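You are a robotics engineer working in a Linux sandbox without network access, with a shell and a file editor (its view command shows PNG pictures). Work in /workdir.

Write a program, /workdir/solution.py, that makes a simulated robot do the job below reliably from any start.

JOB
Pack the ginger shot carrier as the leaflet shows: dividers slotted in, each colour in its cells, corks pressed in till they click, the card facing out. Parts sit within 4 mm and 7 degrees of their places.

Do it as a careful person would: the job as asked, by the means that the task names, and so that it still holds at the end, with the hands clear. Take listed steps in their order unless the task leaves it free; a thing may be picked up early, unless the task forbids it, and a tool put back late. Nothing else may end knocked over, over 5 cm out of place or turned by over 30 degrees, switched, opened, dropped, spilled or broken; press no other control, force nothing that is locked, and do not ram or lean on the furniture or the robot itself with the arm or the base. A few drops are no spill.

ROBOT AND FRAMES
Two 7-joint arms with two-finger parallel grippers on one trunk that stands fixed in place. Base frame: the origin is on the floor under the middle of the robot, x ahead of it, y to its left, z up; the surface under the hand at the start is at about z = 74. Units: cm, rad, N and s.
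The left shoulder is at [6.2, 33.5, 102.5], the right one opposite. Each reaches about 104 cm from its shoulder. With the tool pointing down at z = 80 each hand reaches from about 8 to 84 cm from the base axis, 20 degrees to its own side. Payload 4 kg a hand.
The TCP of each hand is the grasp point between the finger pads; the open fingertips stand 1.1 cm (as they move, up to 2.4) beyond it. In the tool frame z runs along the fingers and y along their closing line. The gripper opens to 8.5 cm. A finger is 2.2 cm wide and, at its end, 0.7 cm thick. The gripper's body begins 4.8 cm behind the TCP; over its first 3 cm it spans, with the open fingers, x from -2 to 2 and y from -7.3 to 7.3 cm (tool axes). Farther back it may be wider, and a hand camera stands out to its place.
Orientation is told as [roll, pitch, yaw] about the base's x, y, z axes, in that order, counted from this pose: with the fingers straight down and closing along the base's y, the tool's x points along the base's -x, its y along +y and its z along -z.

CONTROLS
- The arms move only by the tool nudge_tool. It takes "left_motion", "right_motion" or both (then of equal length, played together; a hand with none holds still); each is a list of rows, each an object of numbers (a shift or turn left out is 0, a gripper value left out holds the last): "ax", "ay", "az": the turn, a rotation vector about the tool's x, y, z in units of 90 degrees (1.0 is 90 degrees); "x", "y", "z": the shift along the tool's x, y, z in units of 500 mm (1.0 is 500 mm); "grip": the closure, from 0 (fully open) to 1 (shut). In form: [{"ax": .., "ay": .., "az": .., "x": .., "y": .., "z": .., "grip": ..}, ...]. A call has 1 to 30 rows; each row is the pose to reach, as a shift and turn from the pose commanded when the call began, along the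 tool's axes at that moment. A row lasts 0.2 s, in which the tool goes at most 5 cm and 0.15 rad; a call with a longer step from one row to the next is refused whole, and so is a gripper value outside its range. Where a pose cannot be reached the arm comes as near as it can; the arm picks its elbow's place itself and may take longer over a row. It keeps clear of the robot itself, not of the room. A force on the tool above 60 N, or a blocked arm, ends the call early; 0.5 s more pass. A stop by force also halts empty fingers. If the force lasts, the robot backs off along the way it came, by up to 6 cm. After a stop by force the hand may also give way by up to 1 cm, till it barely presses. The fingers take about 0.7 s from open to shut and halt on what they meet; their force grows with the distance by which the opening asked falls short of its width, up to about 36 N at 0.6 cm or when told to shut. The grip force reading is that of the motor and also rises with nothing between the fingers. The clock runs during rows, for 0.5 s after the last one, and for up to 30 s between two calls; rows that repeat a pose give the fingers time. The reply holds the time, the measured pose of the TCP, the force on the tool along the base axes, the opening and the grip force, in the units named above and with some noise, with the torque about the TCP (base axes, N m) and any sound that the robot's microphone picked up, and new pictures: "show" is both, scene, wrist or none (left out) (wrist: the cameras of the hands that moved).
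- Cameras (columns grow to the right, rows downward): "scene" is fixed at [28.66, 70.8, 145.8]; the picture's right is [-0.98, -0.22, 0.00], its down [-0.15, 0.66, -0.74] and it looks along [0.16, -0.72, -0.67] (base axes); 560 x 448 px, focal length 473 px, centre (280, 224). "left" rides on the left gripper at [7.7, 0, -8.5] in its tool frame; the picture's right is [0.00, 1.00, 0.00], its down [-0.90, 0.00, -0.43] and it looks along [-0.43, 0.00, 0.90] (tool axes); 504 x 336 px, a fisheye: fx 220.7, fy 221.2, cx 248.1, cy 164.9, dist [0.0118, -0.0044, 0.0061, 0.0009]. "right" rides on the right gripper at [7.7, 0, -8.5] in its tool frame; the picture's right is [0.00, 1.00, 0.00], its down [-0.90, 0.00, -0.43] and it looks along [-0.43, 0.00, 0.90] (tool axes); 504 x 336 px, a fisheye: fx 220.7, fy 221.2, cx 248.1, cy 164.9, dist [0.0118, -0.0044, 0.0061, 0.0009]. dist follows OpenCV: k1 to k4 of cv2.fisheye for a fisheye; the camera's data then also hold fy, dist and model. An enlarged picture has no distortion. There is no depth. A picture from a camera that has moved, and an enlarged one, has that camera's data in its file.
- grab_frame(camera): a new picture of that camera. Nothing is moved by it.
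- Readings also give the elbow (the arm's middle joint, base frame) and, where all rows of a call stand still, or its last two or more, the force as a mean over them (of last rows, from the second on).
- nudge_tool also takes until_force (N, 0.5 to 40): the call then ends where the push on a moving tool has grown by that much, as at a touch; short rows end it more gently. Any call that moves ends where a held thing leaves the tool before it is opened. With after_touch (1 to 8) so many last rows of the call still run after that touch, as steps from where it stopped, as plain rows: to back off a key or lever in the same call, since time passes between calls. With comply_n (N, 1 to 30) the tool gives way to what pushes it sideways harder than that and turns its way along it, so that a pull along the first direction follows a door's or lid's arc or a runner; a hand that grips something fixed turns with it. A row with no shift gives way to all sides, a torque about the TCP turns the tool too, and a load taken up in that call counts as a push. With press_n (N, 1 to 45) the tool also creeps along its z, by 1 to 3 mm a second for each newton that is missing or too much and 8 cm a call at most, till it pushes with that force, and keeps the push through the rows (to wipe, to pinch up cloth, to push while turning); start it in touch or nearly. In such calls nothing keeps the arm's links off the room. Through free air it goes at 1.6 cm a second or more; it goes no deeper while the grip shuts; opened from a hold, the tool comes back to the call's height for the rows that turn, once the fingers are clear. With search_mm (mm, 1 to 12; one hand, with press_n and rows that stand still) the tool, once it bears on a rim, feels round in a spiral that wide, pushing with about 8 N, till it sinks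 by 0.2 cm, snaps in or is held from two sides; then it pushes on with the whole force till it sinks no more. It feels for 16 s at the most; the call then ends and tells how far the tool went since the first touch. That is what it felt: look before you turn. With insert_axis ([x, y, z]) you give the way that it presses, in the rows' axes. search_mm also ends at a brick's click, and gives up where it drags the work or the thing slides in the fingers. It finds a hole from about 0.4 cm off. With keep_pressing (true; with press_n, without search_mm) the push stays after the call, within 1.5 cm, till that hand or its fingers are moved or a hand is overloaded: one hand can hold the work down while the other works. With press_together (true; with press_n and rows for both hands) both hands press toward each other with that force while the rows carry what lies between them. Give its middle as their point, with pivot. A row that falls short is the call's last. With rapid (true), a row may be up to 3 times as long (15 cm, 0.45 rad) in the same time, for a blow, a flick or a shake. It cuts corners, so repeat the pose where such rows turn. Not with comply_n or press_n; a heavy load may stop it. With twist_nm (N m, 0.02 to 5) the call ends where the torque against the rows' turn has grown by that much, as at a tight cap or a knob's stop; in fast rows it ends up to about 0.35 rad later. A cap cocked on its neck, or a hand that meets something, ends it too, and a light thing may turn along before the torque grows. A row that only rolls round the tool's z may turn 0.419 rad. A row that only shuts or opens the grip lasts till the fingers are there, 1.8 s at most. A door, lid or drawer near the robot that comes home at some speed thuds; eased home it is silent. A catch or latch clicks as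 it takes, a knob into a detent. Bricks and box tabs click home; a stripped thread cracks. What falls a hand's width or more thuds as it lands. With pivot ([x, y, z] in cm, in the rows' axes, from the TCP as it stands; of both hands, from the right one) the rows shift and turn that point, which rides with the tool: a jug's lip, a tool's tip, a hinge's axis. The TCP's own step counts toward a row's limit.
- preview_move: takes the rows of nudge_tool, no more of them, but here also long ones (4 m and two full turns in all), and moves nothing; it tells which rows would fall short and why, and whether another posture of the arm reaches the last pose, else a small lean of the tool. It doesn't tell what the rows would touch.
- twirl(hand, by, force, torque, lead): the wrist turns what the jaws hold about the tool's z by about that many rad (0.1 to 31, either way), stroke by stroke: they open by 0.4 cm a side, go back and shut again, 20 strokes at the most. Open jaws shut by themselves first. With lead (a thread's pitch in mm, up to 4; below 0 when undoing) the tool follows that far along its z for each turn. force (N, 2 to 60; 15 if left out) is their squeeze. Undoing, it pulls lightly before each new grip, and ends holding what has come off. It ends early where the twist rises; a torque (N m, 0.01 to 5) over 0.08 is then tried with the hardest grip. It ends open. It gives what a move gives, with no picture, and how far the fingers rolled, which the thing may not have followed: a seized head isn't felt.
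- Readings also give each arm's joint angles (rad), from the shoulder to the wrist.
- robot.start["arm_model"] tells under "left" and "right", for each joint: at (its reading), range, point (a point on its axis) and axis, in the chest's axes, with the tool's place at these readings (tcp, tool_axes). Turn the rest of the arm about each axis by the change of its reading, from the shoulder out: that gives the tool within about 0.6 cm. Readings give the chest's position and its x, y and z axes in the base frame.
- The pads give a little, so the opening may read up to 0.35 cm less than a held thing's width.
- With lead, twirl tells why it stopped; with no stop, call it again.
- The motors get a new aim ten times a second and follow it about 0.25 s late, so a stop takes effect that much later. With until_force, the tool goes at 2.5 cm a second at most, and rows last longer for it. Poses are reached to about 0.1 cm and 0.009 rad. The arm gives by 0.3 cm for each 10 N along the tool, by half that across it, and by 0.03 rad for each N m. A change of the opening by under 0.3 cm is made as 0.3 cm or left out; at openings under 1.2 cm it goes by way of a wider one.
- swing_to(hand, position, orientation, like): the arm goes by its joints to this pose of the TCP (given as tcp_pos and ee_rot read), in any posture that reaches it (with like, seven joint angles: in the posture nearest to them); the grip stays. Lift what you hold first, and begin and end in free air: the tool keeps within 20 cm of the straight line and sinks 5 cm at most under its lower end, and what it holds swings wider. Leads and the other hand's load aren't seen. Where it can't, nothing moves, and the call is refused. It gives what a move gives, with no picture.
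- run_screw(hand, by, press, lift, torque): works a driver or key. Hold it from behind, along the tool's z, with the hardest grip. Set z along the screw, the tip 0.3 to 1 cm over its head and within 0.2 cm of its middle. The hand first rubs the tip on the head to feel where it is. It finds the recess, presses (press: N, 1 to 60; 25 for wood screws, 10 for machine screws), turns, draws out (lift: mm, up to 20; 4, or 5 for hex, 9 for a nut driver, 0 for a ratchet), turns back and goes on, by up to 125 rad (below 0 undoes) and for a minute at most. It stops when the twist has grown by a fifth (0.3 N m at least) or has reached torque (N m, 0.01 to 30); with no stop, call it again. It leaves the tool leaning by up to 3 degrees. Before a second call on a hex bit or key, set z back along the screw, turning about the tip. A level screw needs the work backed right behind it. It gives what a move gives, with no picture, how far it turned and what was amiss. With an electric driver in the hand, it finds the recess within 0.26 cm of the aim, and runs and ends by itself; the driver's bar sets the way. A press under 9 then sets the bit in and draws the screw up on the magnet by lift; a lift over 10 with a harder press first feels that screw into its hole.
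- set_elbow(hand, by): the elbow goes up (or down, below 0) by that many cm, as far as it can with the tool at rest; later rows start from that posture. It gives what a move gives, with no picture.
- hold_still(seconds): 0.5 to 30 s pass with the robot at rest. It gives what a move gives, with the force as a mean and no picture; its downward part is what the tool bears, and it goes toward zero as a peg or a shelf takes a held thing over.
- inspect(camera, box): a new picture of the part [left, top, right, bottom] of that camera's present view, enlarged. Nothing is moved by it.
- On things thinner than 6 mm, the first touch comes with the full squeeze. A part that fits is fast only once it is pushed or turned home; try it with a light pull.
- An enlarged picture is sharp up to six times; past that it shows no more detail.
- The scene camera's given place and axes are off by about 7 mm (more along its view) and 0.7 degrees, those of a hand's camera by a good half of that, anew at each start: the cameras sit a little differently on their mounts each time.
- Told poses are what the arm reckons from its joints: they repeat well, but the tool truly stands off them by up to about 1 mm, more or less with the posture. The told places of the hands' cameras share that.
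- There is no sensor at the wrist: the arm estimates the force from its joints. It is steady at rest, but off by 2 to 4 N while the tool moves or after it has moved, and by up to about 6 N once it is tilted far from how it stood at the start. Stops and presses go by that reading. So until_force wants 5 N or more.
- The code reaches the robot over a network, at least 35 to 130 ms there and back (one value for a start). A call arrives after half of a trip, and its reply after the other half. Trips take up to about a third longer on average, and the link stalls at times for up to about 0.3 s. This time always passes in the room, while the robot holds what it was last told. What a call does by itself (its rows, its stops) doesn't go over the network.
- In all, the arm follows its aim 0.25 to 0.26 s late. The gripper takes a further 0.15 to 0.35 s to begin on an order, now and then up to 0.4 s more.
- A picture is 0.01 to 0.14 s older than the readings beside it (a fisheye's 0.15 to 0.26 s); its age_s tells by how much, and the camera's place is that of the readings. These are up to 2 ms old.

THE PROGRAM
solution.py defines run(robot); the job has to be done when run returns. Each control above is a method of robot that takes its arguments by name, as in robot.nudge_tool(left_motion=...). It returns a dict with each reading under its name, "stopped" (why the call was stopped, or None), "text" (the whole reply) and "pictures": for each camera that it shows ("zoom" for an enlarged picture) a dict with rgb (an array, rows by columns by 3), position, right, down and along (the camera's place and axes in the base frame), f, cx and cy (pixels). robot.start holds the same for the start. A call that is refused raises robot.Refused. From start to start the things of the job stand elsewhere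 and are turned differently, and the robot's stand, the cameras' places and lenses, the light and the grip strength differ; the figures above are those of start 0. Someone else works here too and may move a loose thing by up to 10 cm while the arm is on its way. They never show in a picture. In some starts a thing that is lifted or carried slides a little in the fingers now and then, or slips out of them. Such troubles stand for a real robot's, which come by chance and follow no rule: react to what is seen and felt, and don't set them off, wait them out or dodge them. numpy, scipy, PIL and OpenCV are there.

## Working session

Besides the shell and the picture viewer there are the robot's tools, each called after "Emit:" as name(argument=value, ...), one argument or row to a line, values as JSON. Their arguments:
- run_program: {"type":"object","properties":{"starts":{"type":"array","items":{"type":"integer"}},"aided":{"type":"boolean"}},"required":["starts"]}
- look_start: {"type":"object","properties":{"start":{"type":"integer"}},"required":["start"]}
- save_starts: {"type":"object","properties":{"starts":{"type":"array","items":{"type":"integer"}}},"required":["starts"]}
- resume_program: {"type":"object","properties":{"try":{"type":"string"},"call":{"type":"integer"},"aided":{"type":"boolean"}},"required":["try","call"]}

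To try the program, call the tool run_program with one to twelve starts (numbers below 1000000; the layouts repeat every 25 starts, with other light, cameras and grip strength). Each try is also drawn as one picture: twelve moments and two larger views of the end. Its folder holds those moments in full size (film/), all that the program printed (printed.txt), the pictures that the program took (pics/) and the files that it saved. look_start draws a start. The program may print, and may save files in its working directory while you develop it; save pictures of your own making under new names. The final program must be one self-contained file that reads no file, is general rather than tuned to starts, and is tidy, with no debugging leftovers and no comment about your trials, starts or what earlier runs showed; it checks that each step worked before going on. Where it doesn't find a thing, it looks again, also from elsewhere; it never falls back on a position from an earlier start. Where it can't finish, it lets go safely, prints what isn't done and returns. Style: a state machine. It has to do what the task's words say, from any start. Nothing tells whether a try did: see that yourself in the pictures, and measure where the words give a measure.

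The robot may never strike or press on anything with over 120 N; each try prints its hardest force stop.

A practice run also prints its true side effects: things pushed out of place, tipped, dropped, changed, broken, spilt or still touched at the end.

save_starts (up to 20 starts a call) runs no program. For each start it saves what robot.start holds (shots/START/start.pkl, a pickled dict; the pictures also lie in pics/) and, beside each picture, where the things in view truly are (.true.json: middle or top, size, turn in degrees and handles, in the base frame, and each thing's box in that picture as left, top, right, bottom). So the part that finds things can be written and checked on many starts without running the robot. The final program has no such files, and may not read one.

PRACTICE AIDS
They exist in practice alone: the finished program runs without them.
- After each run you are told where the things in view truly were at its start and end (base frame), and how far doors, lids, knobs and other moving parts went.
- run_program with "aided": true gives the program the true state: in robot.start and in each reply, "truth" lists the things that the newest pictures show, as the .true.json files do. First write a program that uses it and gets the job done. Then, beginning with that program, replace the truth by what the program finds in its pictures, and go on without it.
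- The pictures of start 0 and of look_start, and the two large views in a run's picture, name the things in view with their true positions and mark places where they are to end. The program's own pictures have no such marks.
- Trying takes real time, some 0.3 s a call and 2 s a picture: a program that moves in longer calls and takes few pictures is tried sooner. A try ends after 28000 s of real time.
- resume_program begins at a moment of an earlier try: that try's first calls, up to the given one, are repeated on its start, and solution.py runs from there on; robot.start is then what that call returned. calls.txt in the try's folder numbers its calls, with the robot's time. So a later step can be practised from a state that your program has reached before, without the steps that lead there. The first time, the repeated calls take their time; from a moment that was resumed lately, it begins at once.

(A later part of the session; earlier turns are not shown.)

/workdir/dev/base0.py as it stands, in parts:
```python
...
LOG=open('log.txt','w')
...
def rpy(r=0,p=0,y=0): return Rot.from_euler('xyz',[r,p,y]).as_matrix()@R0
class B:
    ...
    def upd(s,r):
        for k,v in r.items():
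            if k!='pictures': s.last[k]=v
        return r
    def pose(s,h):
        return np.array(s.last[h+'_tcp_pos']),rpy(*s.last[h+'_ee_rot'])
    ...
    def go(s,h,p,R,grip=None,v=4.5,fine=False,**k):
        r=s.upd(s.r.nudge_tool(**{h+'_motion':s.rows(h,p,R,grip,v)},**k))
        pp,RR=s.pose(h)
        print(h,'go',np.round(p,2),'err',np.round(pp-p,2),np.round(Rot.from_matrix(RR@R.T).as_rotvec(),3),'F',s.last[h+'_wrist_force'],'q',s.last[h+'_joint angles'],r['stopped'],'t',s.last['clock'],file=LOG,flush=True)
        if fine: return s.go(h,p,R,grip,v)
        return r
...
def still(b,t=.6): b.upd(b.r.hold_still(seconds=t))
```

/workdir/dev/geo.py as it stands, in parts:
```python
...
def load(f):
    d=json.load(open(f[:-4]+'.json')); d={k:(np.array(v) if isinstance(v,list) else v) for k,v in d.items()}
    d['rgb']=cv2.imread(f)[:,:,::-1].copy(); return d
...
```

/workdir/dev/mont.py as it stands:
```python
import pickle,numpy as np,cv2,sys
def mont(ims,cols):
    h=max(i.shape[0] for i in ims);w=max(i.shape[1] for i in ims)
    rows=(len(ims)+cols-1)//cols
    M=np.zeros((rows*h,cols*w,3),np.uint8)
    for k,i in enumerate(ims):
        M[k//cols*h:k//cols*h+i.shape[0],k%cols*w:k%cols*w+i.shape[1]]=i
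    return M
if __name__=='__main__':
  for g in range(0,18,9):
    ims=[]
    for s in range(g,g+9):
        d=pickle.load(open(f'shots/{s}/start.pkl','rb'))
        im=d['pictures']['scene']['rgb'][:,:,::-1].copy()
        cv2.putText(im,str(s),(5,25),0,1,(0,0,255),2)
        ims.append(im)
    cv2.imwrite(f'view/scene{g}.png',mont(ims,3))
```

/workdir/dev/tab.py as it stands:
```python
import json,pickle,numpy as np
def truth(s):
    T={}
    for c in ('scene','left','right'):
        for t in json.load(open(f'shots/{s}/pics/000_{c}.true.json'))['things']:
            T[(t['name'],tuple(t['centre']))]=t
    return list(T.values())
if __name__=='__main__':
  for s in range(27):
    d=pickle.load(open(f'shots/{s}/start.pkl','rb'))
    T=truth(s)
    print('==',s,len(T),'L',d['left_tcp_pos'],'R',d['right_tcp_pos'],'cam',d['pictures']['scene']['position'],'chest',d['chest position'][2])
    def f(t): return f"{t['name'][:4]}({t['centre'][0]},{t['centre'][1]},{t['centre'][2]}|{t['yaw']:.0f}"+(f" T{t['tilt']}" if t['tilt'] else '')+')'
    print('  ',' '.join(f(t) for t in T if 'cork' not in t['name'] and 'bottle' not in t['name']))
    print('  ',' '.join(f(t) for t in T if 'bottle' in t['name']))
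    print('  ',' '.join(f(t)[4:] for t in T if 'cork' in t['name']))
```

```bash
cd /workdir; ls runs/011_start12 runs/011_start12/film; head -c 5000 runs/011_start12/calls.txt; head -c 3000 runs/011_start12/printed.txt
```

```text
runs/011_start12:
calls.txt
film
film.png
log.txt
pics
printed.txt
solution.py

runs/011_start12/film:
00_0s.png
01_5s.png
02_12s.png
03_17s.png
04_22s.png
05_27s.png
06_39s.png
07_45s.png
08_52s.png
09_57s.png
10_62s.png
11_62s.png
1 2.3 s nudge_tool
2 2.3 s grab_frame
3 3.1 s nudge_tool
4 3.2 s grab_frame
5 4.7 s nudge_tool
6 5.5 s nudge_tool
7 6.7 s nudge_tool
8 6.8 s grab_frame
9 7.6 s nudge_tool
10 7.6 s grab_frame
11 9.0 s nudge_tool
12 9.8 s nudge_tool
13 11.7 s nudge_tool
14 11.7 s grab_frame
15 12.9 s nudge_tool
16 12.9 s grab_frame
17 14.3 s nudge_tool
18 15.5 s nudge_tool
19 16.2 s nudge_tool
20 17.0 s nudge_tool
21 17.8 s nudge_tool
22 19.2 s nudge_tool
23 20.3 s nudge_tool
24 21.3 s nudge_tool
25 22.0 s nudge_tool
26 22.1 s grab_frame
27 22.9 s nudge_tool
28 22.9 s grab_frame
29 24.3 s nudge_tool
30 25.1 s nudge_tool
31 26.3 s nudge_tool
32 26.4 s grab_frame
33 27.1 s nudge_tool
34 27.2 s grab_frame
35 29.1 s nudge_tool
36 29.8 s nudge_tool
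37 31.8 s nudge_tool
38 31.9 s grab_frame
39 33.6 s nudge_tool
40 33.7 s grab_frame
41 35.6 s nudge_tool
42 36.9 s nudge_tool
43 38.4 s nudge_tool
44 39.2 s nudge_tool
45 40.6 s nudge_tool
46 43.3 s nudge_tool
47 45.2 s nudge_tool
48 46.6 s nudge_tool
49 48.9 s nudge_tool
50 49.0 s grab_frame
51 49.7 s nudge_tool
52 49.8 s grab_frame
53 51.7 s nudge_tool
54 52.4 s nudge_tool
55 53.7 s nudge_tool
56 53.7 s grab_frame
57 54.5 s nudge_tool
58 54.7 s grab_frame
59 56.6 s nudge_tool
60 57.3 s nudge_tool
61 59.1 s nudge_tool
62 59.1 s grab_frame
63 60.9 s nudge_tool
64 61.0 s grab_frame
65 62.4 s nudge_tool
```

```bash
cd /workdir; cat runs/011_start12/log.txt; python3 dev/tab.py 12 2>/dev/null | head -30
```

```text
ging open 0.0 F 34.6 [1: [  6.8   5.  -15.1] T0 o0.0 None t5.5 []]
turm open 0.0 F 34.9 [1: [  0.5   2.9 -14.9] T0 o0.0 None t9.8 []]
turm open 2.43 F 42.9 . . . [4: [-0.   0.1  0. ] T1 o2.43 None t17.8 []]
beet open 0.0 F 34.3 [1: [ 10.8 -14.   -5.9] T0 o0.0 None t25.1 []]
cork open 0.0 F 34.9 [1: [ -0.5  -5.4 -12.1] T0 o0.0 None t29.8 []]
cork open 2.75 F 42.9 [1: [-0.1 -0.1  0.1] T1 o2.75 None t36.9 []] [2: [-0.1  0.  -0. ] T1 o2.75 None t38.4 []] [3: [-0.  -0.1  0.1] T1 o2.75 None t39.2 []] [4: [-0.1 -0.   0. ] T1 o2.75 None t40.6 []]
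cork open 0.0 F 35.2 [1: [ -1.6  -1.2 -12.5] T0 o0.0 None t52.4 []]
cork open 0.0 F 32.7 [1: [ -1.4  -0.1 -12.3] T0 o0.0 None t57.3 []]
MOVED in descent cork stopper [ 48.8 -44.   76.3] [ 58.  -41.2  76.3] 1 60.9
== 0 16 L [45.04, 9.39, 110.15] R [46.51, -28.16, 103.25] cam [ 28.66  70.8  145.8 ] chest 102.46
   shor(48.0,34.0,78.1|-90) shor(48.0,20.0,78.1|-90) hand(57.0,27.0,81.2|-90) labe(57.5,1.0,77.6|-90)
   ging(40.4,-27.6,79.6|-174) ging(38.2,38.0,79.6|78) turm(50.1,-32.3,79.6|-113) turm(51.3,-20.8,79.6|-69) beet(27.5,22.3,79.6|-174) beet(34.3,-26.0,79.6|-96)
   (49.9,-37.6,76.3|-4) (63.1,-24.8,75.3|133) (69.0,-33.0,75.3|80 T180) (25.4,-22.6,76.3|11) (36.4,-42.1,75.4|-170 T90) (66.2,-19.8,75.3|-43 T180)
== 1 16 L [53.96, 6.22, 110.52] R [43.7, -32.28, 104.57] cam [  8.83 -17.48 179.85] chest 102.48
   shor(53.0,29.0,78.1|-90) shor(53.0,15.0,78.1|-90) hand(62.0,22.0,81.2|-90) labe(62.5,-4.0,77.6|-90)
   ging(37.1,-17.5,79.6|45) ging(57.9,11.1,79.6|112) turm(53.6,-50.1,75.9|-176 T90) turm(35.5,-26.3,79.6|-109) beet(39.9,16.8,79.6|-143) beet(33.7,-37.9,79.6|-164)
   (37.3,-2.4,76.3|157) (53.2,-26.5,76.3|5) (42.8,-24.1,76.3|127) (38.5,-44.0,76.3|134) (44.8,-32.9,76.3|-141) (51.6,-37.4,76.3|73)
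== 2 16 L [49.79, 21.84, 101.6] R [49.98, -21.29, 105.68] cam [  4.64 116.02 158.19] chest 102.47
   shor(48.0,39.0,78.1|-90) shor(48.0,25.0,78.1|-90) hand(57.0,32.0,81.2|-90) labe(57.5,6.0,77.6|-90)
   ging(30.6,9.9,79.6|-121) ging(36.2,44.9,79.6|39) turm(29.3,-5.8,79.6|96) turm(30.8,-13.0,79.6|-176) beet(52.6,22.3,79.6|-165) beet(49.0,-22.4,79.6|-79)
   (38.9,-15.1,76.3|-20) (26.0,-20.1,76.3|88) (33.7,-30.7,76.3|52) (38.5,-21.2,76.3|-105) (42.7,-32.0,76.3|-11) (63.5,-30.1,75.2|73 T61)
== 3 16 L [50.81, 19.33, 105.36] R [48.26, -25.04, 105.6] cam [ 18.57  76.1  151.89] chest 102.48
   shor(53.0,39.0,78.1|-90) shor(53.0,25.0,78.1|-90) hand(62.0,32.0,81.2|-90) labe(62.5,6.0,77.6|-90)
   ging(32.2,-28.2,79.6|87) ging(60.9,45.6,79.6|49) turm(54.8,-21.5,79.6|-18) turm(33.3,1.5,79.6|-119) beet(44.6,40.8,79.6|17) beet(35.8,-13.1,79.6|-166)
   (72.6,-14.8,75.2|-73 T61) (53.6,-14.4,76.3|-58) (51.4,-33.7,76.3|-9) (57.3,-34.3,76.3|-151) (46.5,-21.4,76.3|7) (68.4,-27.4,75.3|-8)
== 4 16 L [51.18, 18.26, 100.6] R [47.09, -27.07, 107.21] cam [  14.97 -132.45  188.67] chest 102.5
   shor(53.0,39.0,78.1|-90) shor(53.0,25.0,78.1|-90) hand(62.0,32.0,81.2|-90) labe(62.5,6.0,77.6|-90)
   ging(37.5,17.7,79.6|53) ging(72.8,40.3,75.9|-88 T90) turm(48.1,-19.3,79.6|133) turm(54.3,-34.3,79.6|-166) beet(48.5,26.9,79.6|115) beet(39.9,-27.8,79.6|178)
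   (38.0,0.9,76.3|-168) (58.3,-19.4,76.3|175) (50.2,-24.9,76.3|6) (56.5,-12.7,76.3|-55) (40.9,-9.0,76.3|138) (68.0,-20.7,75.3|87)
== 5 16 L [53.69, 8.49, 101.75] R [44.57, -31.11, 107.47] cam [ 38.6   64.77 147.96] chest 102.47
   shor(53.0,29.0,78.1|-90) shor(53.0,15.0,78.1|-90) hand(62.0,22.0,81.2|-90) labe(62.5,-4.0,77.6|-90)
   ging(56.8,-25.6,79.6|45) ging(42.9,23.6,79.6|-33) turm(37.5,-50.1,75.9|-8 T90) turm(48.4,-24.1,79.6|14) beet(30.2,9.9,79.6|7) beet(45.9,-37.3,79.6|91)
   (61.0,10.0,76.3|14) (50.6,-30.5,76.3|-59) (37.8,-12.0,76.3|-64) (61.6,-50.1,75.3|-3 T180) (39.6,-25.5,76.3|72) (68.8,-23.9,75.4|-69 T90)
== 6 16 L [53.06, 11.76, 102.35] R [40.49, -21.83, 110.26] cam [  23.74 -100.75  176.69] chest 102.48
   shor(48.0,34.0,78.1|-90) shor(48.0,20.0,78.1|-90) hand(57.0,27.0,81.2|-90) labe(57.5,1.0,77.6|-90)
   ging(30.4,6.6,79.6|15) ging(52.9,20.3,79.6|-166) turm(42.0,-25.4,79.6|59) turm(40.2,-45.8,75.9|177 T90) beet(36.8,39.4,79.6|103) beet(26.6,-0.8,79.6|-81)
   (50.3,-32.5,76.3|-1) (37.0,-44.7,75.3|-49 T180) (31.9,-14.3,76.3|-22) (36.7,-18.9,76.3|-176) (34.1,-24.6,76.3|-108) (69.9,-29.8,75.3|51 T60)
== 7 16 L [49.09, 23.32, 105.08] R [47.2, -26.96, 104.21] cam [ 5.0000e-02 -2.8570e+01  1.6473e+02] chest 102.5
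   shor(53.0,39.0,78.1|-90) shor(53.0,25.0,78.1|-90) hand(62.0,32.0,81.2|-90) labe(62.5,6.0,77.6|-90)
```

View /workdir/runs/011_start12/film.png

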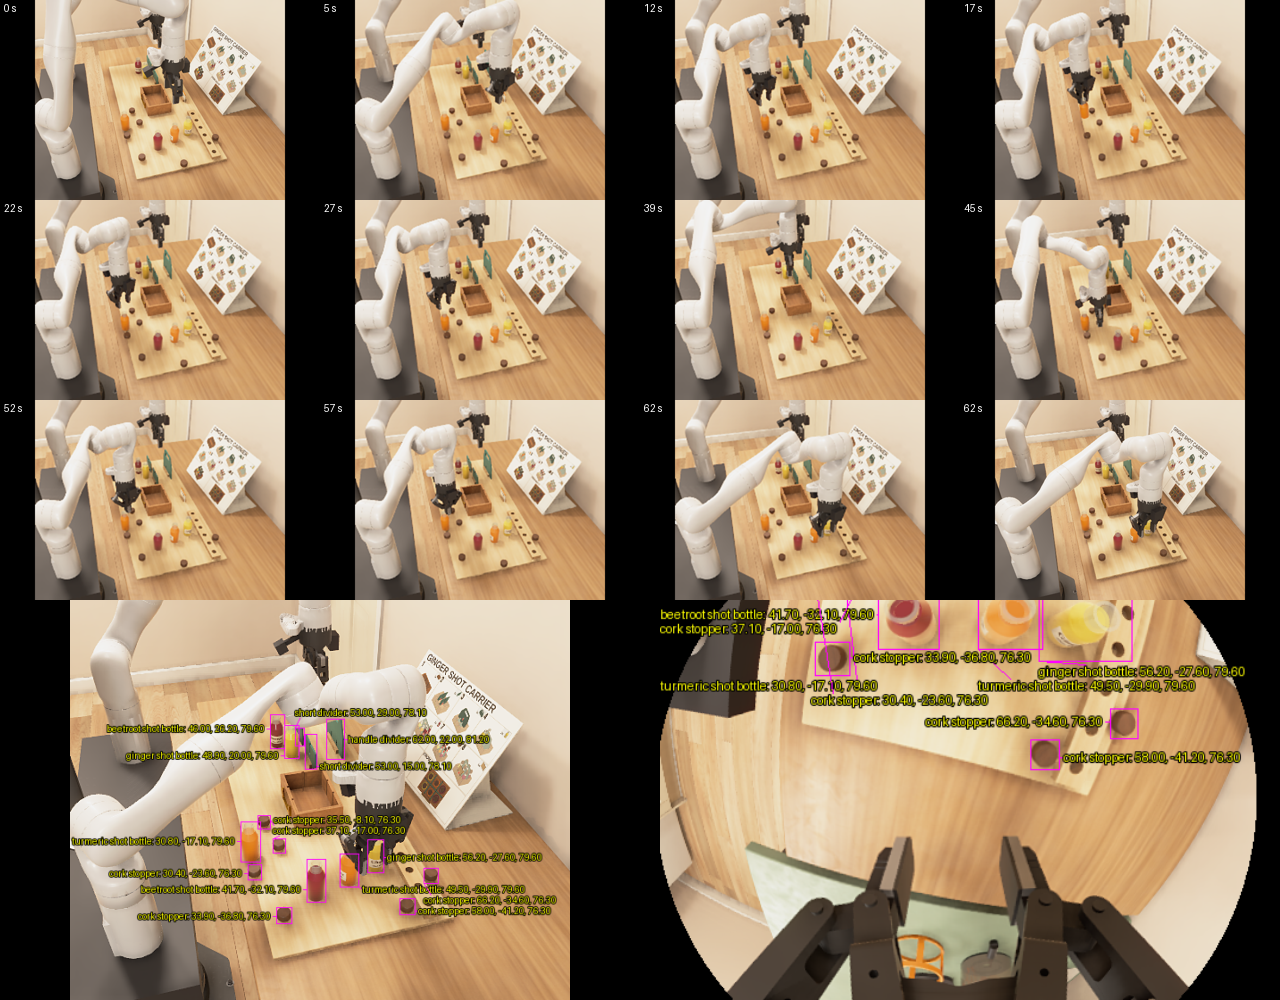

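```bash
cd /workdir; cp dev/base0.py solution.py; cat >> solution.py <<'E'
def run(robot):
    b=B(robot); h='right'
    r=b.upd(robot.hold_still(seconds=.5)); print(r['text'])
    p,R=b.pose(h)
    rows=b.rows(h,[56.2,-27.6,85],R,v=2.5); print(rows)
    print(robot.preview_move(right_motion=rows)['text'])
    r=b.go(h,[56.2,-27.6,85],R,v=2.5); print(r['text'])
E
```

```text
(no output)
```

Emit:
resume_program(
  try="011_start12",
  call=2,
  aided=true,
)

```text
start 12: the program ran to its end; ended at 4 s after 3 calls; force stops 0; side effects: none; picture: runs/012_start12/film.png
truly, at the start (base frame, cm): short divider middle [53.0, 29.0, 78.1], turned -90.0 degrees; short divider middle [53.0, 15.0, 78.1], turned -90.0 degrees; handle divider middle [62.0, 22.0, 81.2], turned -90.0 degrees; ginger shot bottle middle [56.2, -27.6, 79.6], turned 6.0 degrees; ginger shot bottle middle [48.9, 20.0, 79.6], turned -156.0 degrees; turmeric shot bottle middle [49.5, -29.9, 79.6], turned -105.0 degrees; turmeric shot bottle middle [30.8, -17.2, 79.6], turned 128.0 degrees; beetroot shot bottle middle [46.0, 26.2, 79.6], turned -15.0 degrees; beetroot shot bottle middle [41.7, -32.1, 79.6], turned 171.0 degrees; label card middle [62.5, -4.0, 77.6], turned -90.0 degrees; cork stopper middle [35.5, -8.1, 76.3], turned -60.0 degrees; cork stopper middle [37.2, -17.0, 76.3], turned -157.0 degrees; cork stopper middle [30.4, -23.6, 76.3], turned 0.0 degrees; cork stopper middle [33.9, -36.8, 76.3], turned 117.0 degrees; cork stopper middle [66.2, -34.6, 76.3], turned 128.0 degrees; cork stopper middle [48.8, -44.0, 76.3], turned -114.0 degrees
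truly, at the end (base frame, cm): short divider middle [53.0, 29.0, 78.1], turned -90.0 degrees; short divider middle [53.0, 15.0, 78.1], turned -90.0 degrees; handle divider middle [62.0, 22.0, 81.2], turned -90.0 degrees; ginger shot bottle middle [56.2, -27.6, 79.6], turned 6.0 degrees; ginger shot bottle middle [48.9, 20.0, 79.6], turned -156.0 degrees; turmeric shot bottle middle [49.5, -29.9, 79.6], turned -105.0 degrees; turmeric shot bottle middle [30.8, -17.2, 79.6], turned 128.0 degrees; beetroot shot bottle middle [46.0, 26.2, 79.6], turned -15.0 degrees; beetroot shot bottle middle [41.7, -32.1, 79.6], turned 171.0 degrees; label card middle [62.5, -4.0, 77.6], turned -90.0 degrees; cork stopper middle [35.5, -8.1, 76.3], turned -60.0 degrees; cork stopper middle [37.2, -17.0, 76.3], turned -157.0 degrees; cork stopper middle [30.4, -23.6, 76.3], turned 0.0 degrees; cork stopper middle [33.9, -36.8, 76.3], turned 117.0 degrees; cork stopper middle [66.2, -34.6, 76.3], turned 128.0 degrees; cork stopper middle [48.8, -44.0, 76.3], turned -114.0 degrees
left_moment: [-0.01, -0.06, 0.01]
left_opening: 8.51
left_finger_force: 0.1
left_joint angles: [0.126, 0.6, -0.567, 1.237, 0.307, 1.391, 2.473]
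left_elbow: [29.4, 30.7, 137.41]
right_tcp_pos: [49.4, -32.48, 100.29]
right_ee_rot: [0.0, 0.001, -1.014]
right_wrist_force: [0.4, -0.2, 0.4]
right_mean force: [0.35, -0.23, 0.33]
right_moment: [0.07, 0.03, 0.0]
right_opening: 4.28
right_finger_force: 0.0
right_joint angles: [0.737, 1.199, 2.108, 1.614, -1.124, 2.053, -3.061]
right_elbow: [36.21, -7.7, 117.31]
chest position: [0.01, -0.02, 102.47]
chest axes: [[1.0, 0.0, 0.0], [0.0, 1.0, 0.0], [0.0, 0.0, 1.0]]
[{'x': 0.0015257364444268959, 'y': 0.023862304262345094, 'z': 0.043687261865533566, 'ax': 0.0, 'ay': 0.0, 'az': 0.0}, {'x': 0.0030514728888537917, 'y': 0.04772460852469019, 'z': 0.08737452373106713, 'ax': 0.0, 'ay': 0.0, 'az': 0.0}, {'x': 0.004577209333280688, 'y': 0.07158691278703527, 'z': 0.1310617855966007, 'ax': 0.0, 'ay': 0.0, 'az': 0.0}, {'x': 0.0061029457777075835, 'y': 0.09544921704938038, 'z': 0.17474904746213427, 'ax': 0.0, 'ay': 0.0, 'az': 0.0}, {'x': 0.0076286822221344796, 'y': 0.11931152131172547, 'z': 0.21843630932766783, 'ax': 0.0, 'ay': 0.0, 'az': 0.0}, {'x': 0.009154418666561377, 'y': 0.14317382557407055, 'z': 0.2621235711932014, 'ax': 0.0, 'ay': 0.0, 'az': 0.0}, {'x': 0.010680155110988273, 'y': 0.16703612983641566, 'z': 0.30581083305873497, 'ax': 0.0, 'ay': 0.0, 'az': 0.0}]
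right hand would fall short: row 2, 3, 4, 5, 6, 7 (row 2: joint 6, 7 at its end (1 is at the shoulder); short by 2.6 cm and 0.0 rad; another posture of the arm reaches the last pose)
clock: 4.4
left_tcp_pos: [53.2, 10.9, 100.99]
left_ee_rot: [-0.004, 0.003, 0.004]
left_wrist_force: [-0.4, 0.2, 0.5]
left_moment: [-0.04, -0.1, -0.01]
left_opening: 8.51
left_finger_force: 0.0
left_joint angles: [0.126, 0.6, -0.567, 1.237, 0.307, 1.391, 2.473]
left_elbow: [29.4, 30.7, 137.41]
right_tcp_pos: [50.22, -31.95, 97.99]
right_ee_rot: [0.007, -0.005, -1.003]
right_wrist_force: [-1.2, -1.1, -0.1]
right_moment: [0.12, -0.28, -0.09]
right_opening: 4.28
right_finger_force: 0.1
right_joint angles: [0.737, 1.258, 2.108, 1.646, -1.183, 2.049, -3.056]
right_elbow: [36.8, -7.1, 114.9]
right hand out of reach, approached as far as the arm can: row 2 (row 2: joint 6, 7 at its end (1 is at the shoulder); short by 2.6 cm and 0.0 rad)
right joints allow a turn about the tool's z of: [0.0, -6.283]
chest position: [0.01, -0.02, 102.47]
chest axes: [[1.0, 0.0, 0.0], [0.0, 1.0, 0.0], [0.0, 0.0, 1.0]]
```

```bash
cd /workdir; python3 - <<'E'
import pickle,numpy as np
np.set_printoptions(precision=2,suppress=True,linewidth=200)
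for s in range(30):
    d=pickle.load(open(f'shots/{s}/start.pkl','rb'))
    print(s,np.array(d['left_joint angles']),np.round(d['left_elbow']),np.array(d['right_joint angles']),np.round(d['right_elbow']), np.round(d['chest position'],1))
d=pickle.load(open(f'shots/0/start.pkl','rb'))
import pprint; pprint.pprint(d['arm_model'],width=200)
print([k for k in d])
E
```

```text
0 [ 0.3   0.37 -0.37  1.25  0.13  1.55  2.48] [ 20.  29. 142.] [-0.72  0.66 -1.46  1.58  0.66  1.5   2.37] [ 24. -50. 136.] [  0.   -0.  102.5]
1 [ 0.39  0.62 -0.28  0.82  0.16  1.71  2.54] [ 29.  24. 137.] [-0.91  0.67 -1.62  1.64  0.67  1.55  2.4 ] [ 21. -54. 136.] [ -0.    0.  102.5]
2 [-0.16  0.44 -0.62  1.49  0.26  1.3   2.66] [ 23.  37. 141.] [-0.29  0.49 -0.9   1.37  0.38  1.46  2.55] [ 24. -39. 140.] [  0.   -0.  102.5]
3 [-0.1   0.46 -0.63  1.33  0.27  1.44  2.62] [ 24.  35. 140.] [-0.56  0.6  -1.31  1.45  0.58  1.52  2.42] [ 25. -46. 138.] [ -0.    0.  102.5]
4 [-0.19  0.57 -0.85  1.42  0.43  1.35  2.46] [ 28.  38. 138.] [-0.66  0.6  -1.41  1.45  0.59  1.58  2.43] [ 24. -48. 138.] [  0.   -0.  102.5]
5 [ 0.23  0.61 -0.46  1.16  0.26  1.43  2.48] [ 29.  28. 137.] [-0.85  0.58 -1.52  1.54  0.58  1.57  2.48] [ 20. -51. 138.] [  0.    0.  102.5]
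6 [ 0.12  0.58 -0.56  1.23  0.3   1.42  2.5 ] [ 29.  31. 138.] [-0.64  0.34 -1.31  1.52  0.33  1.52  2.48] [ 16. -42. 142.] [  0.    0.  102.5]
7 [-0.04  0.35 -0.38  1.44  0.13  1.37  2.8 ] [ 20.  34. 142.] [-0.64  0.57 -1.3   1.53  0.55  1.46  2.47] [ 23. -47. 138.] [ -0.   -0.  102.5]
8 [ 0.    0.26 -0.55  1.44  0.14  1.48  2.59] [ 17.  34. 143.] [-0.46  0.56 -1.15  1.45  0.51  1.46  2.46] [ 25. -44. 139.] [  0.    0.  102.5]
9 [-0.33  0.59 -1.07  1.4   0.52  1.46  2.41] [ 28.  41. 138.] [-0.65  0.65 -1.38  1.57  0.64  1.46  2.38] [ 25. -49. 136.] [  0.   -0.  102.5]
10 [ 0.69  0.31 -0.09  1.52  0.03  1.31  2.36] [ 16.  25. 142.] [ 0.67  0.29  1.13  1.64 -0.27  1.38 -2.64] [ 17. -26. 143.] [  0.    0.  102.5]
11 [ 0.01  0.58 -0.68  1.3   0.36  1.39  2.47] [ 29.  34. 138.] [-0.77  0.62 -1.48  1.55  0.61  1.54  2.43] [ 22. -50. 137.] [ -0.   -0.  102.5]
12 [ 0.13  0.6  -0.57  1.24  0.31  1.39  2.47] [ 29.  31. 137.] [ 0.86  0.43  1.35  1.62 -0.42  1.43 -2.61] [ 19. -20. 140.] [  0.   -0.  102.5]
13 [ 0.07  0.5  -0.47  1.34  0.22  1.36  2.61] [ 26.  32. 140.] [-0.84  0.52 -1.46  1.47  0.52  1.6   2.56] [ 19. -49. 139.] [  0.    0.  102.5]
14 [ 0.24  0.37 -0.42  1.41  0.15  1.39  2.48] [ 21.  30. 142.] [-0.91  0.62 -1.59  1.58  0.62  1.58  2.46] [ 20. -52. 137.] [ -0.   -0.  102.5]
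15 [ 0.    0.57 -0.69  1.26  0.35  1.44  2.48] [ 28.  34. 138.] [-0.78  0.59 -1.39  1.64  0.59  1.42  2.46] [ 22. -50. 138.] [  0.   -0.  102.5]
16 [ 0.24  0.41 -0.46  1.43  0.19  1.34  2.43] [ 22.  30. 141.] [ 2.12 -0.68  1.36  1.61  0.67  1.67  2.4 ] [ 21. -54. 136.] [ -0.   -0.  102.5]
17 [-0.14  0.48 -0.69  1.4   0.3   1.37  2.59] [ 25.  36. 140.] [-0.63  0.6  -1.27  1.59  0.58  1.38  2.43] [ 24. -47. 138.] [  0.   -0.  102.5]
18 [-0.11  0.52 -0.71  1.4   0.34  1.34  2.53] [ 26.  36. 139.] [-0.81  0.55 -1.47  1.5   0.55  1.58  2.51] [ 20. -49. 139.] [  0.   -0.  102.5]
19 [ 0.52  0.69 -0.13  0.7   0.08  1.75  2.53] [ 29.  20. 135.] [ 0.26  0.58  0.9   1.36 -0.45  1.41 -2.51] [ 29. -28. 138.] [ -0.    0.  102.5]
20 [ 0.36  0.4  -0.33  1.31  0.13  1.45  2.46] [ 21.  28. 141.] [-0.8   0.56 -1.46  1.5   0.56  1.58  2.5 ] [ 20. -49. 139.] [ -0.   -0.  102.5]
21 [ 0.35  0.63 -0.36  0.92  0.21  1.62  2.5 ] [ 29.  25. 137.] [ 0.47  0.51  1.03  1.51 -0.44  1.37 -2.55] [ 25. -24. 139.] [ -0.   -0.  102.5]
22 [ 0.36  0.41 -0.33  1.32  0.13  1.43  2.45] [ 22.  28. 141.] [-0.58  0.59 -1.31  1.46  0.57  1.51  2.43] [ 25. -46. 138.] [ -0.   -0.  102.5]
23 [ 0.01  0.23 -0.5   1.42  0.1   1.52  2.64] [ 15.  34. 144.] [-0.35  0.34 -1.    1.55  0.29  1.41  2.47] [ 18. -38. 142.] [  0.   -0.  102.5]
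24 [ 0.79  0.38 -0.03  1.42  0.01  1.34  2.32] [ 17.  22. 142.] [ 0.39  0.22  0.96  1.54 -0.18  1.47 -2.56] [ 15. -30. 143.] [ -0.    0.  102.5]
25 [ 0.09  0.35 -0.56  1.47  0.19  1.38  2.48] [ 20.  32. 142.] [-0.58  0.54 -1.27  1.4   0.52  1.57  2.49] [ 23. -45. 139.] [  0.    0.  102.5]
26 [ 0.31  0.61 -0.4   0.92  0.23  1.65  2.51] [ 29.  26. 137.] [-0.87  0.48 -1.45  1.44  0.48  1.63  2.61] [ 17. -48. 140.] [ -0.   -0.  102.5]
27 [ 0.1   0.36 -0.59  1.39  0.2   1.45  2.47] [ 20.  32. 142.] [-0.62  0.58 -1.31  1.5   0.56  1.49  2.45] [ 24. -47. 138.] [  0.    0.  102.5]
28 [ 0.02  0.54 -0.57  1.36  0.29  1.32  2.55] [ 27.  33. 139.] [-0.57  0.6  -1.32  1.45  0.58  1.53  2.42] [ 25. -46. 138.] [  0.   -0.  102.5]
29 [-0.01  0.25 -0.55  1.46  0.13  1.46  2.6 ] [ 16.  34. 143.] [-0.54  0.38 -1.26  1.54  0.36  1.49  2.41] [ 18. -42. 142.] [  0.    0.  102.5]
{'left': {'at': [0.30142, 0.37106, -0.37333, 1.24721, 0.13073, 1.54636, 2.48221],
          'axis': [[0.0, 0.0, -1.0], [0.2968, 0.9549, 0.0], [0.3462, -0.1076, 0.932], [0.6009, 0.7883, -0.1322], [0.7932, -0.6086, -0.0238], [0.6087, 0.7934, -0.002], [-0.0007, -0.002, -1.0]],
          'point': [[6.0, 33.0, -12.84], [6.16, 33.51, 0.0], [13.63, 31.86, 19.61], [20.53, 29.09, 39.3], [36.68, 15.91, 38.89], [45.07, 9.44, 38.63], [45.05, 9.4, 21.89]],
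          'range': [[-3.05433, 3.05433], [-2.19911, 2.19911], [-3.05433, 3.05433], [0.03491, 2.53073], [-3.05433, 3.05433], [-2.04204, 2.04204], [-3.05433, 3.05433]],
          'slides': [False, False, False, False, False, False, False],
          'tcp': [45.04, 9.37, 7.68],
          'tool_axes': [[-1.0, -0.005, 0.0007], [-0.005, 1.0, -0.002], [-0.0007, -0.002, -1.0]]},
 'right': {'at': [-0.71646, 0.65921, -1.45944, 1.57795, 0.65677, 1.49592, 2.37051],
           'axis': [[0.0, 0.0, 1.0], [0.6567, 0.7542, 0.0], [-0.4619, 0.4022, -0.7905], [-0.5195, 0.5997, 0.6087], [-0.7156, -0.6947, 0.0737], [-0.6966, 0.7175, -0.0002], [-0.0009, -0.0005, 1.0]],
           'point': [[6.0, -33.0, -12.84], [5.65, -33.41, 0.0], [14.95, -42.35, 16.63], [24.33, -50.43, 33.65], [38.92, -35.57, 32.5], [46.49, -28.2, 31.72], [46.49, -28.17, 14.97]],
           'range': [[-3.05433, 3.05433], [-2.19911, 2.19911], [-3.05433, 3.05433], [0.03491, 2.53073], [-3.05433, 3.05433], [-2.04204, 2.04204], [-3.05433, 3.05433]],
           'slides': [False, False, False, False, False, False, False],
           'tcp': [46.5, -28.17, 0.77],
           'tool_axes': [[-1.0, 0.0004, -0.0009], [0.0004, 1.0, 0.0006], [0.0009, 0.0005, -1.0]]}}
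['stopped', 'text', 'clock', 'left_tcp_pos', 'left_ee_rot', 'left_wrist_force', 'left_moment', 'left_opening', 'left_finger_force', 'left_joint angles', 'left_elbow', 'right_tcp_pos', 'right_ee_rot', 'right_wrist_force', 'right_moment', 'right_opening', 'right_finger_force', 'right_joint angles', 'right_elbow', 'chest position', 'chest axes', 'pictures', 'arm_model']
```

```bash
cd /workdir; cat dev/fit0.py dev/crate0.py; cat dev/tab.py dev/mm.py
```

```text
import numpy as np, cv2, pickle,sys
from scipy.spatial.transform import Rotation as Rot
from scipy.optimize import least_squares
sys.path.insert(0,'dev')
from mont import mont
np.set_printoptions(precision=3,suppress=True,linewidth=160)
class Cam:
    def __init__(s,p):
        s.im=p['rgb'].astype(np.float32); s.o=np.array(p['position']); s.A=np.array([p['right'],p['down'],p['along']]); s.f=p['f']; s.c=np.array([p['cx'],p['cy']])
        s.g=cv2.GaussianBlur(np.log(s.im+12),(0,0),0.8)
    def pose(s,h):
        return s.o+h[:3]@s.A, Rot.from_rotvec(h[3:6]).as_matrix().T@s.A
    def proj(s,P,h):
        o,A=s.pose(h); v=(P-o)@A.T; return s.c+s.f*v[...,:2]/v[...,2:]
    def ray(s,u,h):
        o,A=s.pose(h); v=np.append((np.array(u)-s.c)/s.f,1)@A; return o,v/np.linalg.norm(v)
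def search(c,u,n,R):
    t=np.arange(-R-1,R+1.01,.5); tn=np.stack([-n[:,1],n[:,0]],1)
    pr=0
    for k in (-1.5,0,1.5):
        q=(u[:,None]+t[None,:,None]*n[:,None]+k*tn[:,None]-.5).astype(np.float32)
        pr=pr+cv2.remap(c.g,q[...,0],q[...,1],cv2.INTER_LINEAR,borderMode=cv2.BORDER_REPLICATE)/3
    g=np.linalg.norm(pr[:,2:]-pr[:,:-2],axis=2); t=t[1:-1]
    i=np.argmax((g*np.exp(-.5*(t/(R*.8))**2))[:,1:-1],1)+1; r=np.arange(len(u))
    a,b,d=g[r,i-1],g[r,i],g[r,i+1]
    ok=(b>=a)&(b>=d)&(b>.03)&(u.min(1)>R+2)&(u.max(1)<502-R)
    off=t[i]+.5*np.clip((a-d)/(2*(a-2*b+d)-1e-9),-1,1)
    return u+off[:,None]*n,ok,b
def hidden(P,o,boxes):
    d=o-P; hid=np.zeros(len(P),bool)
    for lo,hi in boxes:
        t1=(np.array(lo)+.03-P)/d; t2=(np.array(hi)-.03-P)/d
        a=np.minimum(t1,t2).max(1); b=np.maximum(t1,t2).min(1); hid|=(a<b)&(b>0)&(a<1)
    return hid
def samples(segs,ns):
    P=[];T=[]
    for (a,b),n in zip(segs,ns):
        a=np.array(a,float);b=np.array(b,float); t=np.linspace(.08,.92,n)[:,None]; P.append(a+t*(b-a)); T.append(np.tile((b-a)/np.linalg.norm(b-a),(n,1)))
    return np.concatenate(P),np.concatenate(T)
def draw(c,u,tg,ok,sc=1):
    im=cv2.resize(c.im.astype(np.uint8)[:,:,::-1],None,fx=sc,fy=sc,interpolation=cv2.INTER_CUBIC)
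    for p in u: cv2.circle(im,tuple((p*sc).astype(int)),0,(255,0,0),-1)
    return im
from fit0 import *
L=[l for l in pickle.load(open('runs/007_start0/log.pkl','rb')) if l['tag']=='crate']
C=[Cam(l['pic']) for l in L]
names='cx cy yaw top ox oy ix iy sy sw sd sw2 sd2 bot'.split()
x0=np.array([0,-.6,-.1,-.01,.007,-.01,43.,1,0.03,80.5,5.7,8.25,4.82,7.37,2.53,.33,5.25,.33,7.8,75.])
def model(x):
    cx,cy,yaw,top,ox,oy,ix,iy,sy,sw,sd,sw2,sd2,bot=x[6:]
    S=[];N=[]
    for s in (-1,1):
        for z in (top,bot):
            S+=[((s*ox,-oy,z),(s*ox,oy,z)),((-ox,s*oy,z),(ox,s*oy,z))];N+=[30,20]
        for a,b in((-iy,-sy-sw),(-sy+sw,sy-sw),(sy+sw,iy)): S.append(((s*ix,a,top),(s*ix,b,top)));N.append(8)
        for t in(-1,1):
            S.append(((s*ox,t*oy,bot),(s*ox,t*oy,top)));N.append(10)
            S.append(((t*sw2,s*iy,top),(t*ix,s*iy,top)));N.append(8)
            S.append(((t*sw2,s*iy,top),(t*sw2,s*iy,top-4)));N.append(8)
            S.append(((s*sd,t*sy-sw,top),(s*sd,t*sy+sw,top)));N.append(3)
            for k in(-1,1): S.append(((s*ix,t*sy+k*sw,top),(s*ix,t*sy+k*sw,top-4)));N.append(8)
        S.append(((-sw2,s*sd2,top),(sw2,s*sd2,top)));N.append(3)
    P,T=samples(S,N); R=Rot.from_euler('z',yaw).as_matrix()
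    B=[((-ox,-oy,bot),(-sd,oy,top)),((sd,-oy,bot),(ox,oy,top)),((-ox,-oy,bot),(ox,-sd2,top)),((-ox,sd2,bot),(ox,oy,top)),((-ox,-oy,bot),(ox,oy,bot+.6))]
    for s in(-1,1):
        for a,b in((-iy,-sy-sw),(-sy+sw,sy-sw),(sy+sw,iy)): B.append(((min(s*ix,s*sd),a,bot),(max(s*ix,s*sd),b,top)))
        for a,b in((-ix,-sw2),(sw2,ix)): B.append(((a,min(s*iy,s*sd2),bot),(b,max(s*iy,s*sd2),top)))
    return P@R.T+[cx,cy,0],T@R.T,[(np.array(a)+[cx,cy,0],np.array(b)+[cx,cy,0]) for a,b in B]
x=x0.copy()
for R,free in ((16,10),(12,10),(8,10),(8,10),(8,10))+((6,20),)*8+((4,20),)*8+((3,20),)*5:
    P,T,B=model(x); obs=[]
    for c in C:
        u=c.proj(P,x[:6]); t=c.proj(P+.01*T,x[:6])-u; t/=np.linalg.norm(t,axis=1)[:,None]; n=np.stack([-t[:,1],t[:,0]],1)
        tg,ok,g=search(c,u,n,R); ok&=~hidden(P,c.o,B); obs.append((tg,n,ok,g))
    def res(y):
        xx=np.r_[y,x[free:]]; P=model(xx)[0]
        return np.concatenate([(((c.proj(P,xx[:6])-tg)*n).sum(1)*np.minimum(g/.12,1))[ok] for c,(tg,n,ok,g) in zip(C,obs)])
    s=least_squares(res,x[:free],loss='cauchy',f_scale=R/4,x_scale='jac'); x[:free]=s.x
    print(R,np.median(abs(s.fun)).round(3),len(s.fun),x[:3],x[3:6]*57.3)
print(dict(zip(names,x[6:].round(3).tolist())))
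P,T,B=model(x)
cv2.imwrite('view/a.png',mont([draw(c,c.proj(P,x[:6])[~hidden(P,c.o,B)],0,0) for c in C[:6]],3))
# per-view residual shift
for c,(tg,n,ok,g) in zip(C,obs):
    s=least_squares(lambda y:(((c.proj((P-P.mean(0))@Rot.from_rotvec([0,0,y[3]]).as_matrix().T+P.mean(0)+y[:3],x[:6])-tg)*n).sum(1))[ok],np.zeros(4),loss='cauchy',f_scale=.5); print(s.x,np.median(abs(s.fun)).round(2))
np.save('dev/he0.npy',x[:6])
import json,pickle,numpy as np
def truth(s):
    T={}
    for c in ('scene','left','right'):
        for t in json.load(open(f'shots/{s}/pics/000_{c}.true.json'))['things']:
            T[(t['name'],tuple(t['centre']))]=t
    return list(T.values())
if __name__=='__main__':
  for s in range(27):
    d=pickle.load(open(f'shots/{s}/start.pkl','rb'))
    T=truth(s)
    print('==',s,len(T),'L',d['left_tcp_pos'],'R',d['right_tcp_pos'],'cam',d['pictures']['scene']['position'],'chest',d['chest position'][2])
    def f(t): return f"{t['name'][:4]}({t['centre'][0]},{t['centre'][1]},{t['centre'][2]}|{t['yaw']:.0f}"+(f" T{t['tilt']}" if t['tilt'] else '')+')'
    print('  ',' '.join(f(t) for t in T if 'cork' not in t['name'] and 'bottle' not in t['name']))
    print('  ',' '.join(f(t) for t in T if 'bottle' in t['name']))
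    print('  ',' '.join(f(t)[4:] for t in T if 'cork' in t['name']))
import sys,cv2
sys.path.insert(0,'dev')
from mont import mont
out,cols,sc=sys.argv[1],int(sys.argv[2]),float(sys.argv[3])
ims=[]
for f in sys.argv[4:]:
    im=cv2.imread(f)
    if sc!=1: im=cv2.resize(im,None,fx=sc,fy=sc,interpolation=cv2.INTER_AREA if sc<1 else cv2.INTER_CUBIC)
    cv2.putText(im,f.split('/')[-1][:-4],(3,14),0,0.45,(255,0,0),1)
    ims.append(im)
cv2.imwrite('view/'+out+'.png',mont(ims,cols))
```

```bash
cd /workdir; cp dev/base0.py solution.py; cat >> solution.py <<'E'
def run(robot):
    b=B(robot)
    def P(*a): print(*a,file=LOG,flush=True)
    np.set_printoptions(precision=3,suppress=True,linewidth=200)
    def sw(h,p,e,like=None):
        t=b.last['clock']; t0=time.time()
        try: r=b.upd(robot.swing_to(hand=h,position=list(map(float,p)),orientation=list(map(float,e)),**({'like':like} if like else {})))
        except robot.Refused as x: P('refused',x); return
        pp,RR=b.pose(h); e1=pp-p
        P(h,'dt',round(b.last['clock']-t,1),'real',round(time.time()-t0,1),e1,Rot.from_matrix(RR@rpy(*e).T).as_rotvec(),b.last[h+'_joint angles'],r['stopped'],[l for l in r['text'].splitlines() if not l.startswith(('left_','right_','chest','clock'))])
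        still(b); pp,RR=b.pose(h); P('     ',pp-p,Rot.from_matrix(RR@rpy(*e).T).as_rotvec())
    sw('right',np.array([45,-35,108.]),[0,0,0],[0,.4,0,1.4,0,1.3,3.0])
    sw('right',np.array([45,-35,108.]),[0,0,-1.],[0,.4,0,1.4,0,1.3,2.0])
    sw('right',np.array([45,-35,108.]),[0,0,-3.1],[-.3,.4,-.5,1.4,0,1.3,0.0])
    sw('right',np.array([30,-58,116.]),[0,0,-1.5],[-.8,.2,0,1.4,0,1.3,2.0])
    for d in ([0,0,0],[.03,0,0],[.03,.06,0],[-.02,.02,.04],[.1,.1,-3]):
        sw('left',np.array([48,-4,95.])+d,[0,0,1.57],[.7,.6,0,1.4,0,1.3,1.0])
    p,R=b.pose('left')
    for k in range(3):
        b.upd(robot.nudge_tool(left_motion=[{'z':.02},{'z':.04}])); still(b); pp,RR=b.pose('left'); P(pp-p,Rot.from_matrix(RR@R.T).as_rotvec())
    sw('left',np.array([50,30,100.]),[0,0.7,3.],[0,.6,0,1.4,0,1.3,0.0])
    sw('left',np.array([50,30,100.]),[0,-0.7,3.],[0,.6,0,1.4,0,1.3,0.0])
E
```

```text
(no output)
```

Emit:
run_program(
  starts=[12],
  aided=true,
)

```text
start 12: the program ran to its end; ended at 65 s after 27 calls; force stops 0; side effects: none; picture: runs/013_start12/film.png
truly, at the start (base frame, cm): short divider middle [53.0, 29.0, 78.1], turned -90.0 degrees; short divider middle [53.0, 15.0, 78.1], turned -90.0 degrees; handle divider middle [62.0, 22.0, 81.2], turned -90.0 degrees; ginger shot bottle middle [56.2, -27.6, 79.6], turned 6.0 degrees; ginger shot bottle middle [48.9, 20.0, 79.6], turned -156.0 degrees; turmeric shot bottle middle [49.5, -29.9, 79.6], turned -105.0 degrees; turmeric shot bottle middle [30.8, -17.2, 79.6], turned 128.0 degrees; beetroot shot bottle middle [46.0, 26.2, 79.6], turned -15.0 degrees; beetroot shot bottle middle [41.7, -32.1, 79.6], turned 171.0 degrees; label card middle [62.5, -4.0, 77.6], turned -90.0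 degrees; cork stopper middle [35.5, -8.1, 76.3], turned -60.0 degrees; cork stopper middle [37.2, -17.0, 76.3], turned -157.0 degrees; cork stopper middle [30.4, -23.6, 76.3], turned 0.0 degrees; cork stopper middle [33.9, -36.8, 76.3], turned 117.0 degrees; cork stopper middle [66.2, -34.6, 76.3], turned 128.0 degrees; cork stopper middle [48.8, -44.0, 76.3], turned -114.0 degrees
truly, at the end (base frame, cm): short divider middle [53.0, 29.0, 78.1], turned -90.0 degrees; short divider middle [53.0, 15.0, 78.1], turned -90.0 degrees; handle divider middle [62.0, 22.0, 81.2], turned -90.0 degrees; ginger shot bottle middle [56.2, -27.6, 79.6], turned 6.0 degrees; ginger shot bottle middle [48.9, 20.0, 79.6], turned -156.0 degrees; turmeric shot bottle middle [49.5, -29.9, 79.6], turned -105.0 degrees; turmeric shot bottle middle [30.8, -17.2, 79.6], turned 128.0 degrees; beetroot shot bottle middle [46.0, 26.2, 79.6], turned -15.0 degrees; beetroot shot bottle middle [41.7, -32.1, 79.6], turned 171.0 degrees; label card middle [62.5, -4.0, 77.6], turned -90.0 degrees; cork stopper middle [35.5, -8.1, 76.3], turned -60.0 degrees; cork stopper middle [37.2, -17.0, 76.3], turned -157.0 degrees; cork stopper middle [30.4, -23.6, 76.3], turned 0.0 degrees; cork stopper middle [33.9, -36.8, 76.3], turned 117.0 degrees; cork stopper middle [66.2, -34.6, 76.3], turned 128.0 degrees; cork stopper middle [48.8, -44.0, 76.3], turned -114.0 degrees
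```

```bash
cd /workdir; cat runs/013_start12/log.txt
```

```text
right dt 17.0 real 21.8 [-0.04 -0.03  0.01] [ 0.002 -0.002 -0.005] [-0.492, 0.232, -0.557, 1.522, 0.12, 1.422, 3.067] None []
      [-0.03 -0.03  0.01] [ 0.002 -0.002 -0.005]
right dt 3.3 real 4.5 [-0.01 -0.01 -0.04] [ 0.     0.004 -0.002] [-0.166, 0.199, -0.138, 1.529, 0.028, 1.419, 2.164] None []
      [-0.01 -0.01 -0.04] [ 0.     0.004 -0.002]
right dt 7.0 real 8.7 [ 0.01  0.   -0.05] [0.005 0.002 0.005] [-0.389, 0.22, -0.421, 1.522, 0.086, 1.421, 0.01] None []
      [ 0.01  0.   -0.05] [0.005 0.002 0.005]
right dt 7.7 real 9.4 [ 0.   -0.05  0.02] [0.002 0.    0.001] [-1.058, 0.091, -0.278, 1.403, 0.024, 1.651, 2.424] None []
      [ 0.02 -0.04  0.  ] [0.002 0.    0.001]
left dt 5.2 real 6.3 [0.05 0.04 0.04] [-0.002 -0.004 -0.004] [0.798, 0.663, 0.15, 1.222, -0.096, 1.26, 0.925] None []
      [0.04 0.04 0.05] [-0.002 -0.004 -0.004]
left dt 0.7 real 0.9 [0.01 0.04 0.04] [-0.002 -0.004 -0.004] [0.798, 0.663, 0.15, 1.222, -0.096, 1.26, 0.927] None []
      [0.01 0.04 0.05] [-0.002 -0.004 -0.004]
left dt 0.7 real 0.8 [ 0.01 -0.01  0.05] [-0.002 -0.004 -0.004] [0.798, 0.663, 0.15, 1.222, -0.096, 1.26, 0.927] None []
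      [ 0.01 -0.01  0.05] [-0.002 -0.004 -0.004]
left dt 0.8 real 1.2 [0.06 0.02 0.01] [-0.002 -0.004 -0.004] [0.798, 0.663, 0.15, 1.222, -0.096, 1.26, 0.927] None []
      [0.06 0.02 0.01] [-0.002 -0.004 -0.004]
left dt 1.2 real 1.4 [-0.03  0.03  0.  ] [-0.002 -0.002 -0.004] [0.794, 0.689, 0.141, 1.276, -0.098, 1.18, 0.929] None []
      [-0.01  0.02  0.03] [-0.002 -0.004 -0.004]
[ 0.02 -0.04 -2.03] [0. 0. 0.]
[-0.01 -0.03 -4.01] [0. 0. 0.]
[ 0.   -0.04 -6.  ] [0. 0. 0.]
left dt 3.2 real 4.4 [-0.03 -0.02  0.02] [-0.004 -0.001  0.002] [0.093, 0.016, 0.093, 2.285, -0.581, 0.173, 0.677] None []
      [ 0.   -0.02  0.02] [-0.003 -0.002  0.001]
refused it found no way there; nothing moved
```

```bash
cd /workdir; python3 - <<'E'
import pickle,cv2,sys,numpy as np
sys.path.insert(0,'dev')
from mont import mont
L=pickle.load(open('runs/008_start0/log.pkl','rb'))
print([(i,l['tag']) for i,l in enumerate(L)])
sel=[l for l in L if l['tag']!='crate']
ims=[cv2.resize(l['pic']['rgb'][:,:,::-1],(300,300),interpolation=cv2.INTER_AREA) for l in sel[:30]]
cv2.imwrite('view/a.png',mont(ims,6))
E
```

```text
[(0, 'hold'), (1, 'hold'), (2, 'hold'), (3, 'hold'), (4, 'hold'), (5, 'holdf'), (6, 'card'), (7, 'short'), (8, 'short'), (9, 'short'), (10, 'handle'), (11, 'handle'), (12, 'handletop'), (13, 'shorttop'), (14, 'bottle'), (15, 'bottle'), (16, 'bottle'), (17, 'crate'), (18, 'crate'), (19, 'crate'), (20, 'crate'), (21, 'crate'), (22, 'crate'), (23, 'crate'), (24, 'crate'), (25, 'cork90'), (26, 'cork90'), (27, 'cork0'), (28, 'rack'), (29, 'cork180'), (30, 'leaf')]
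```

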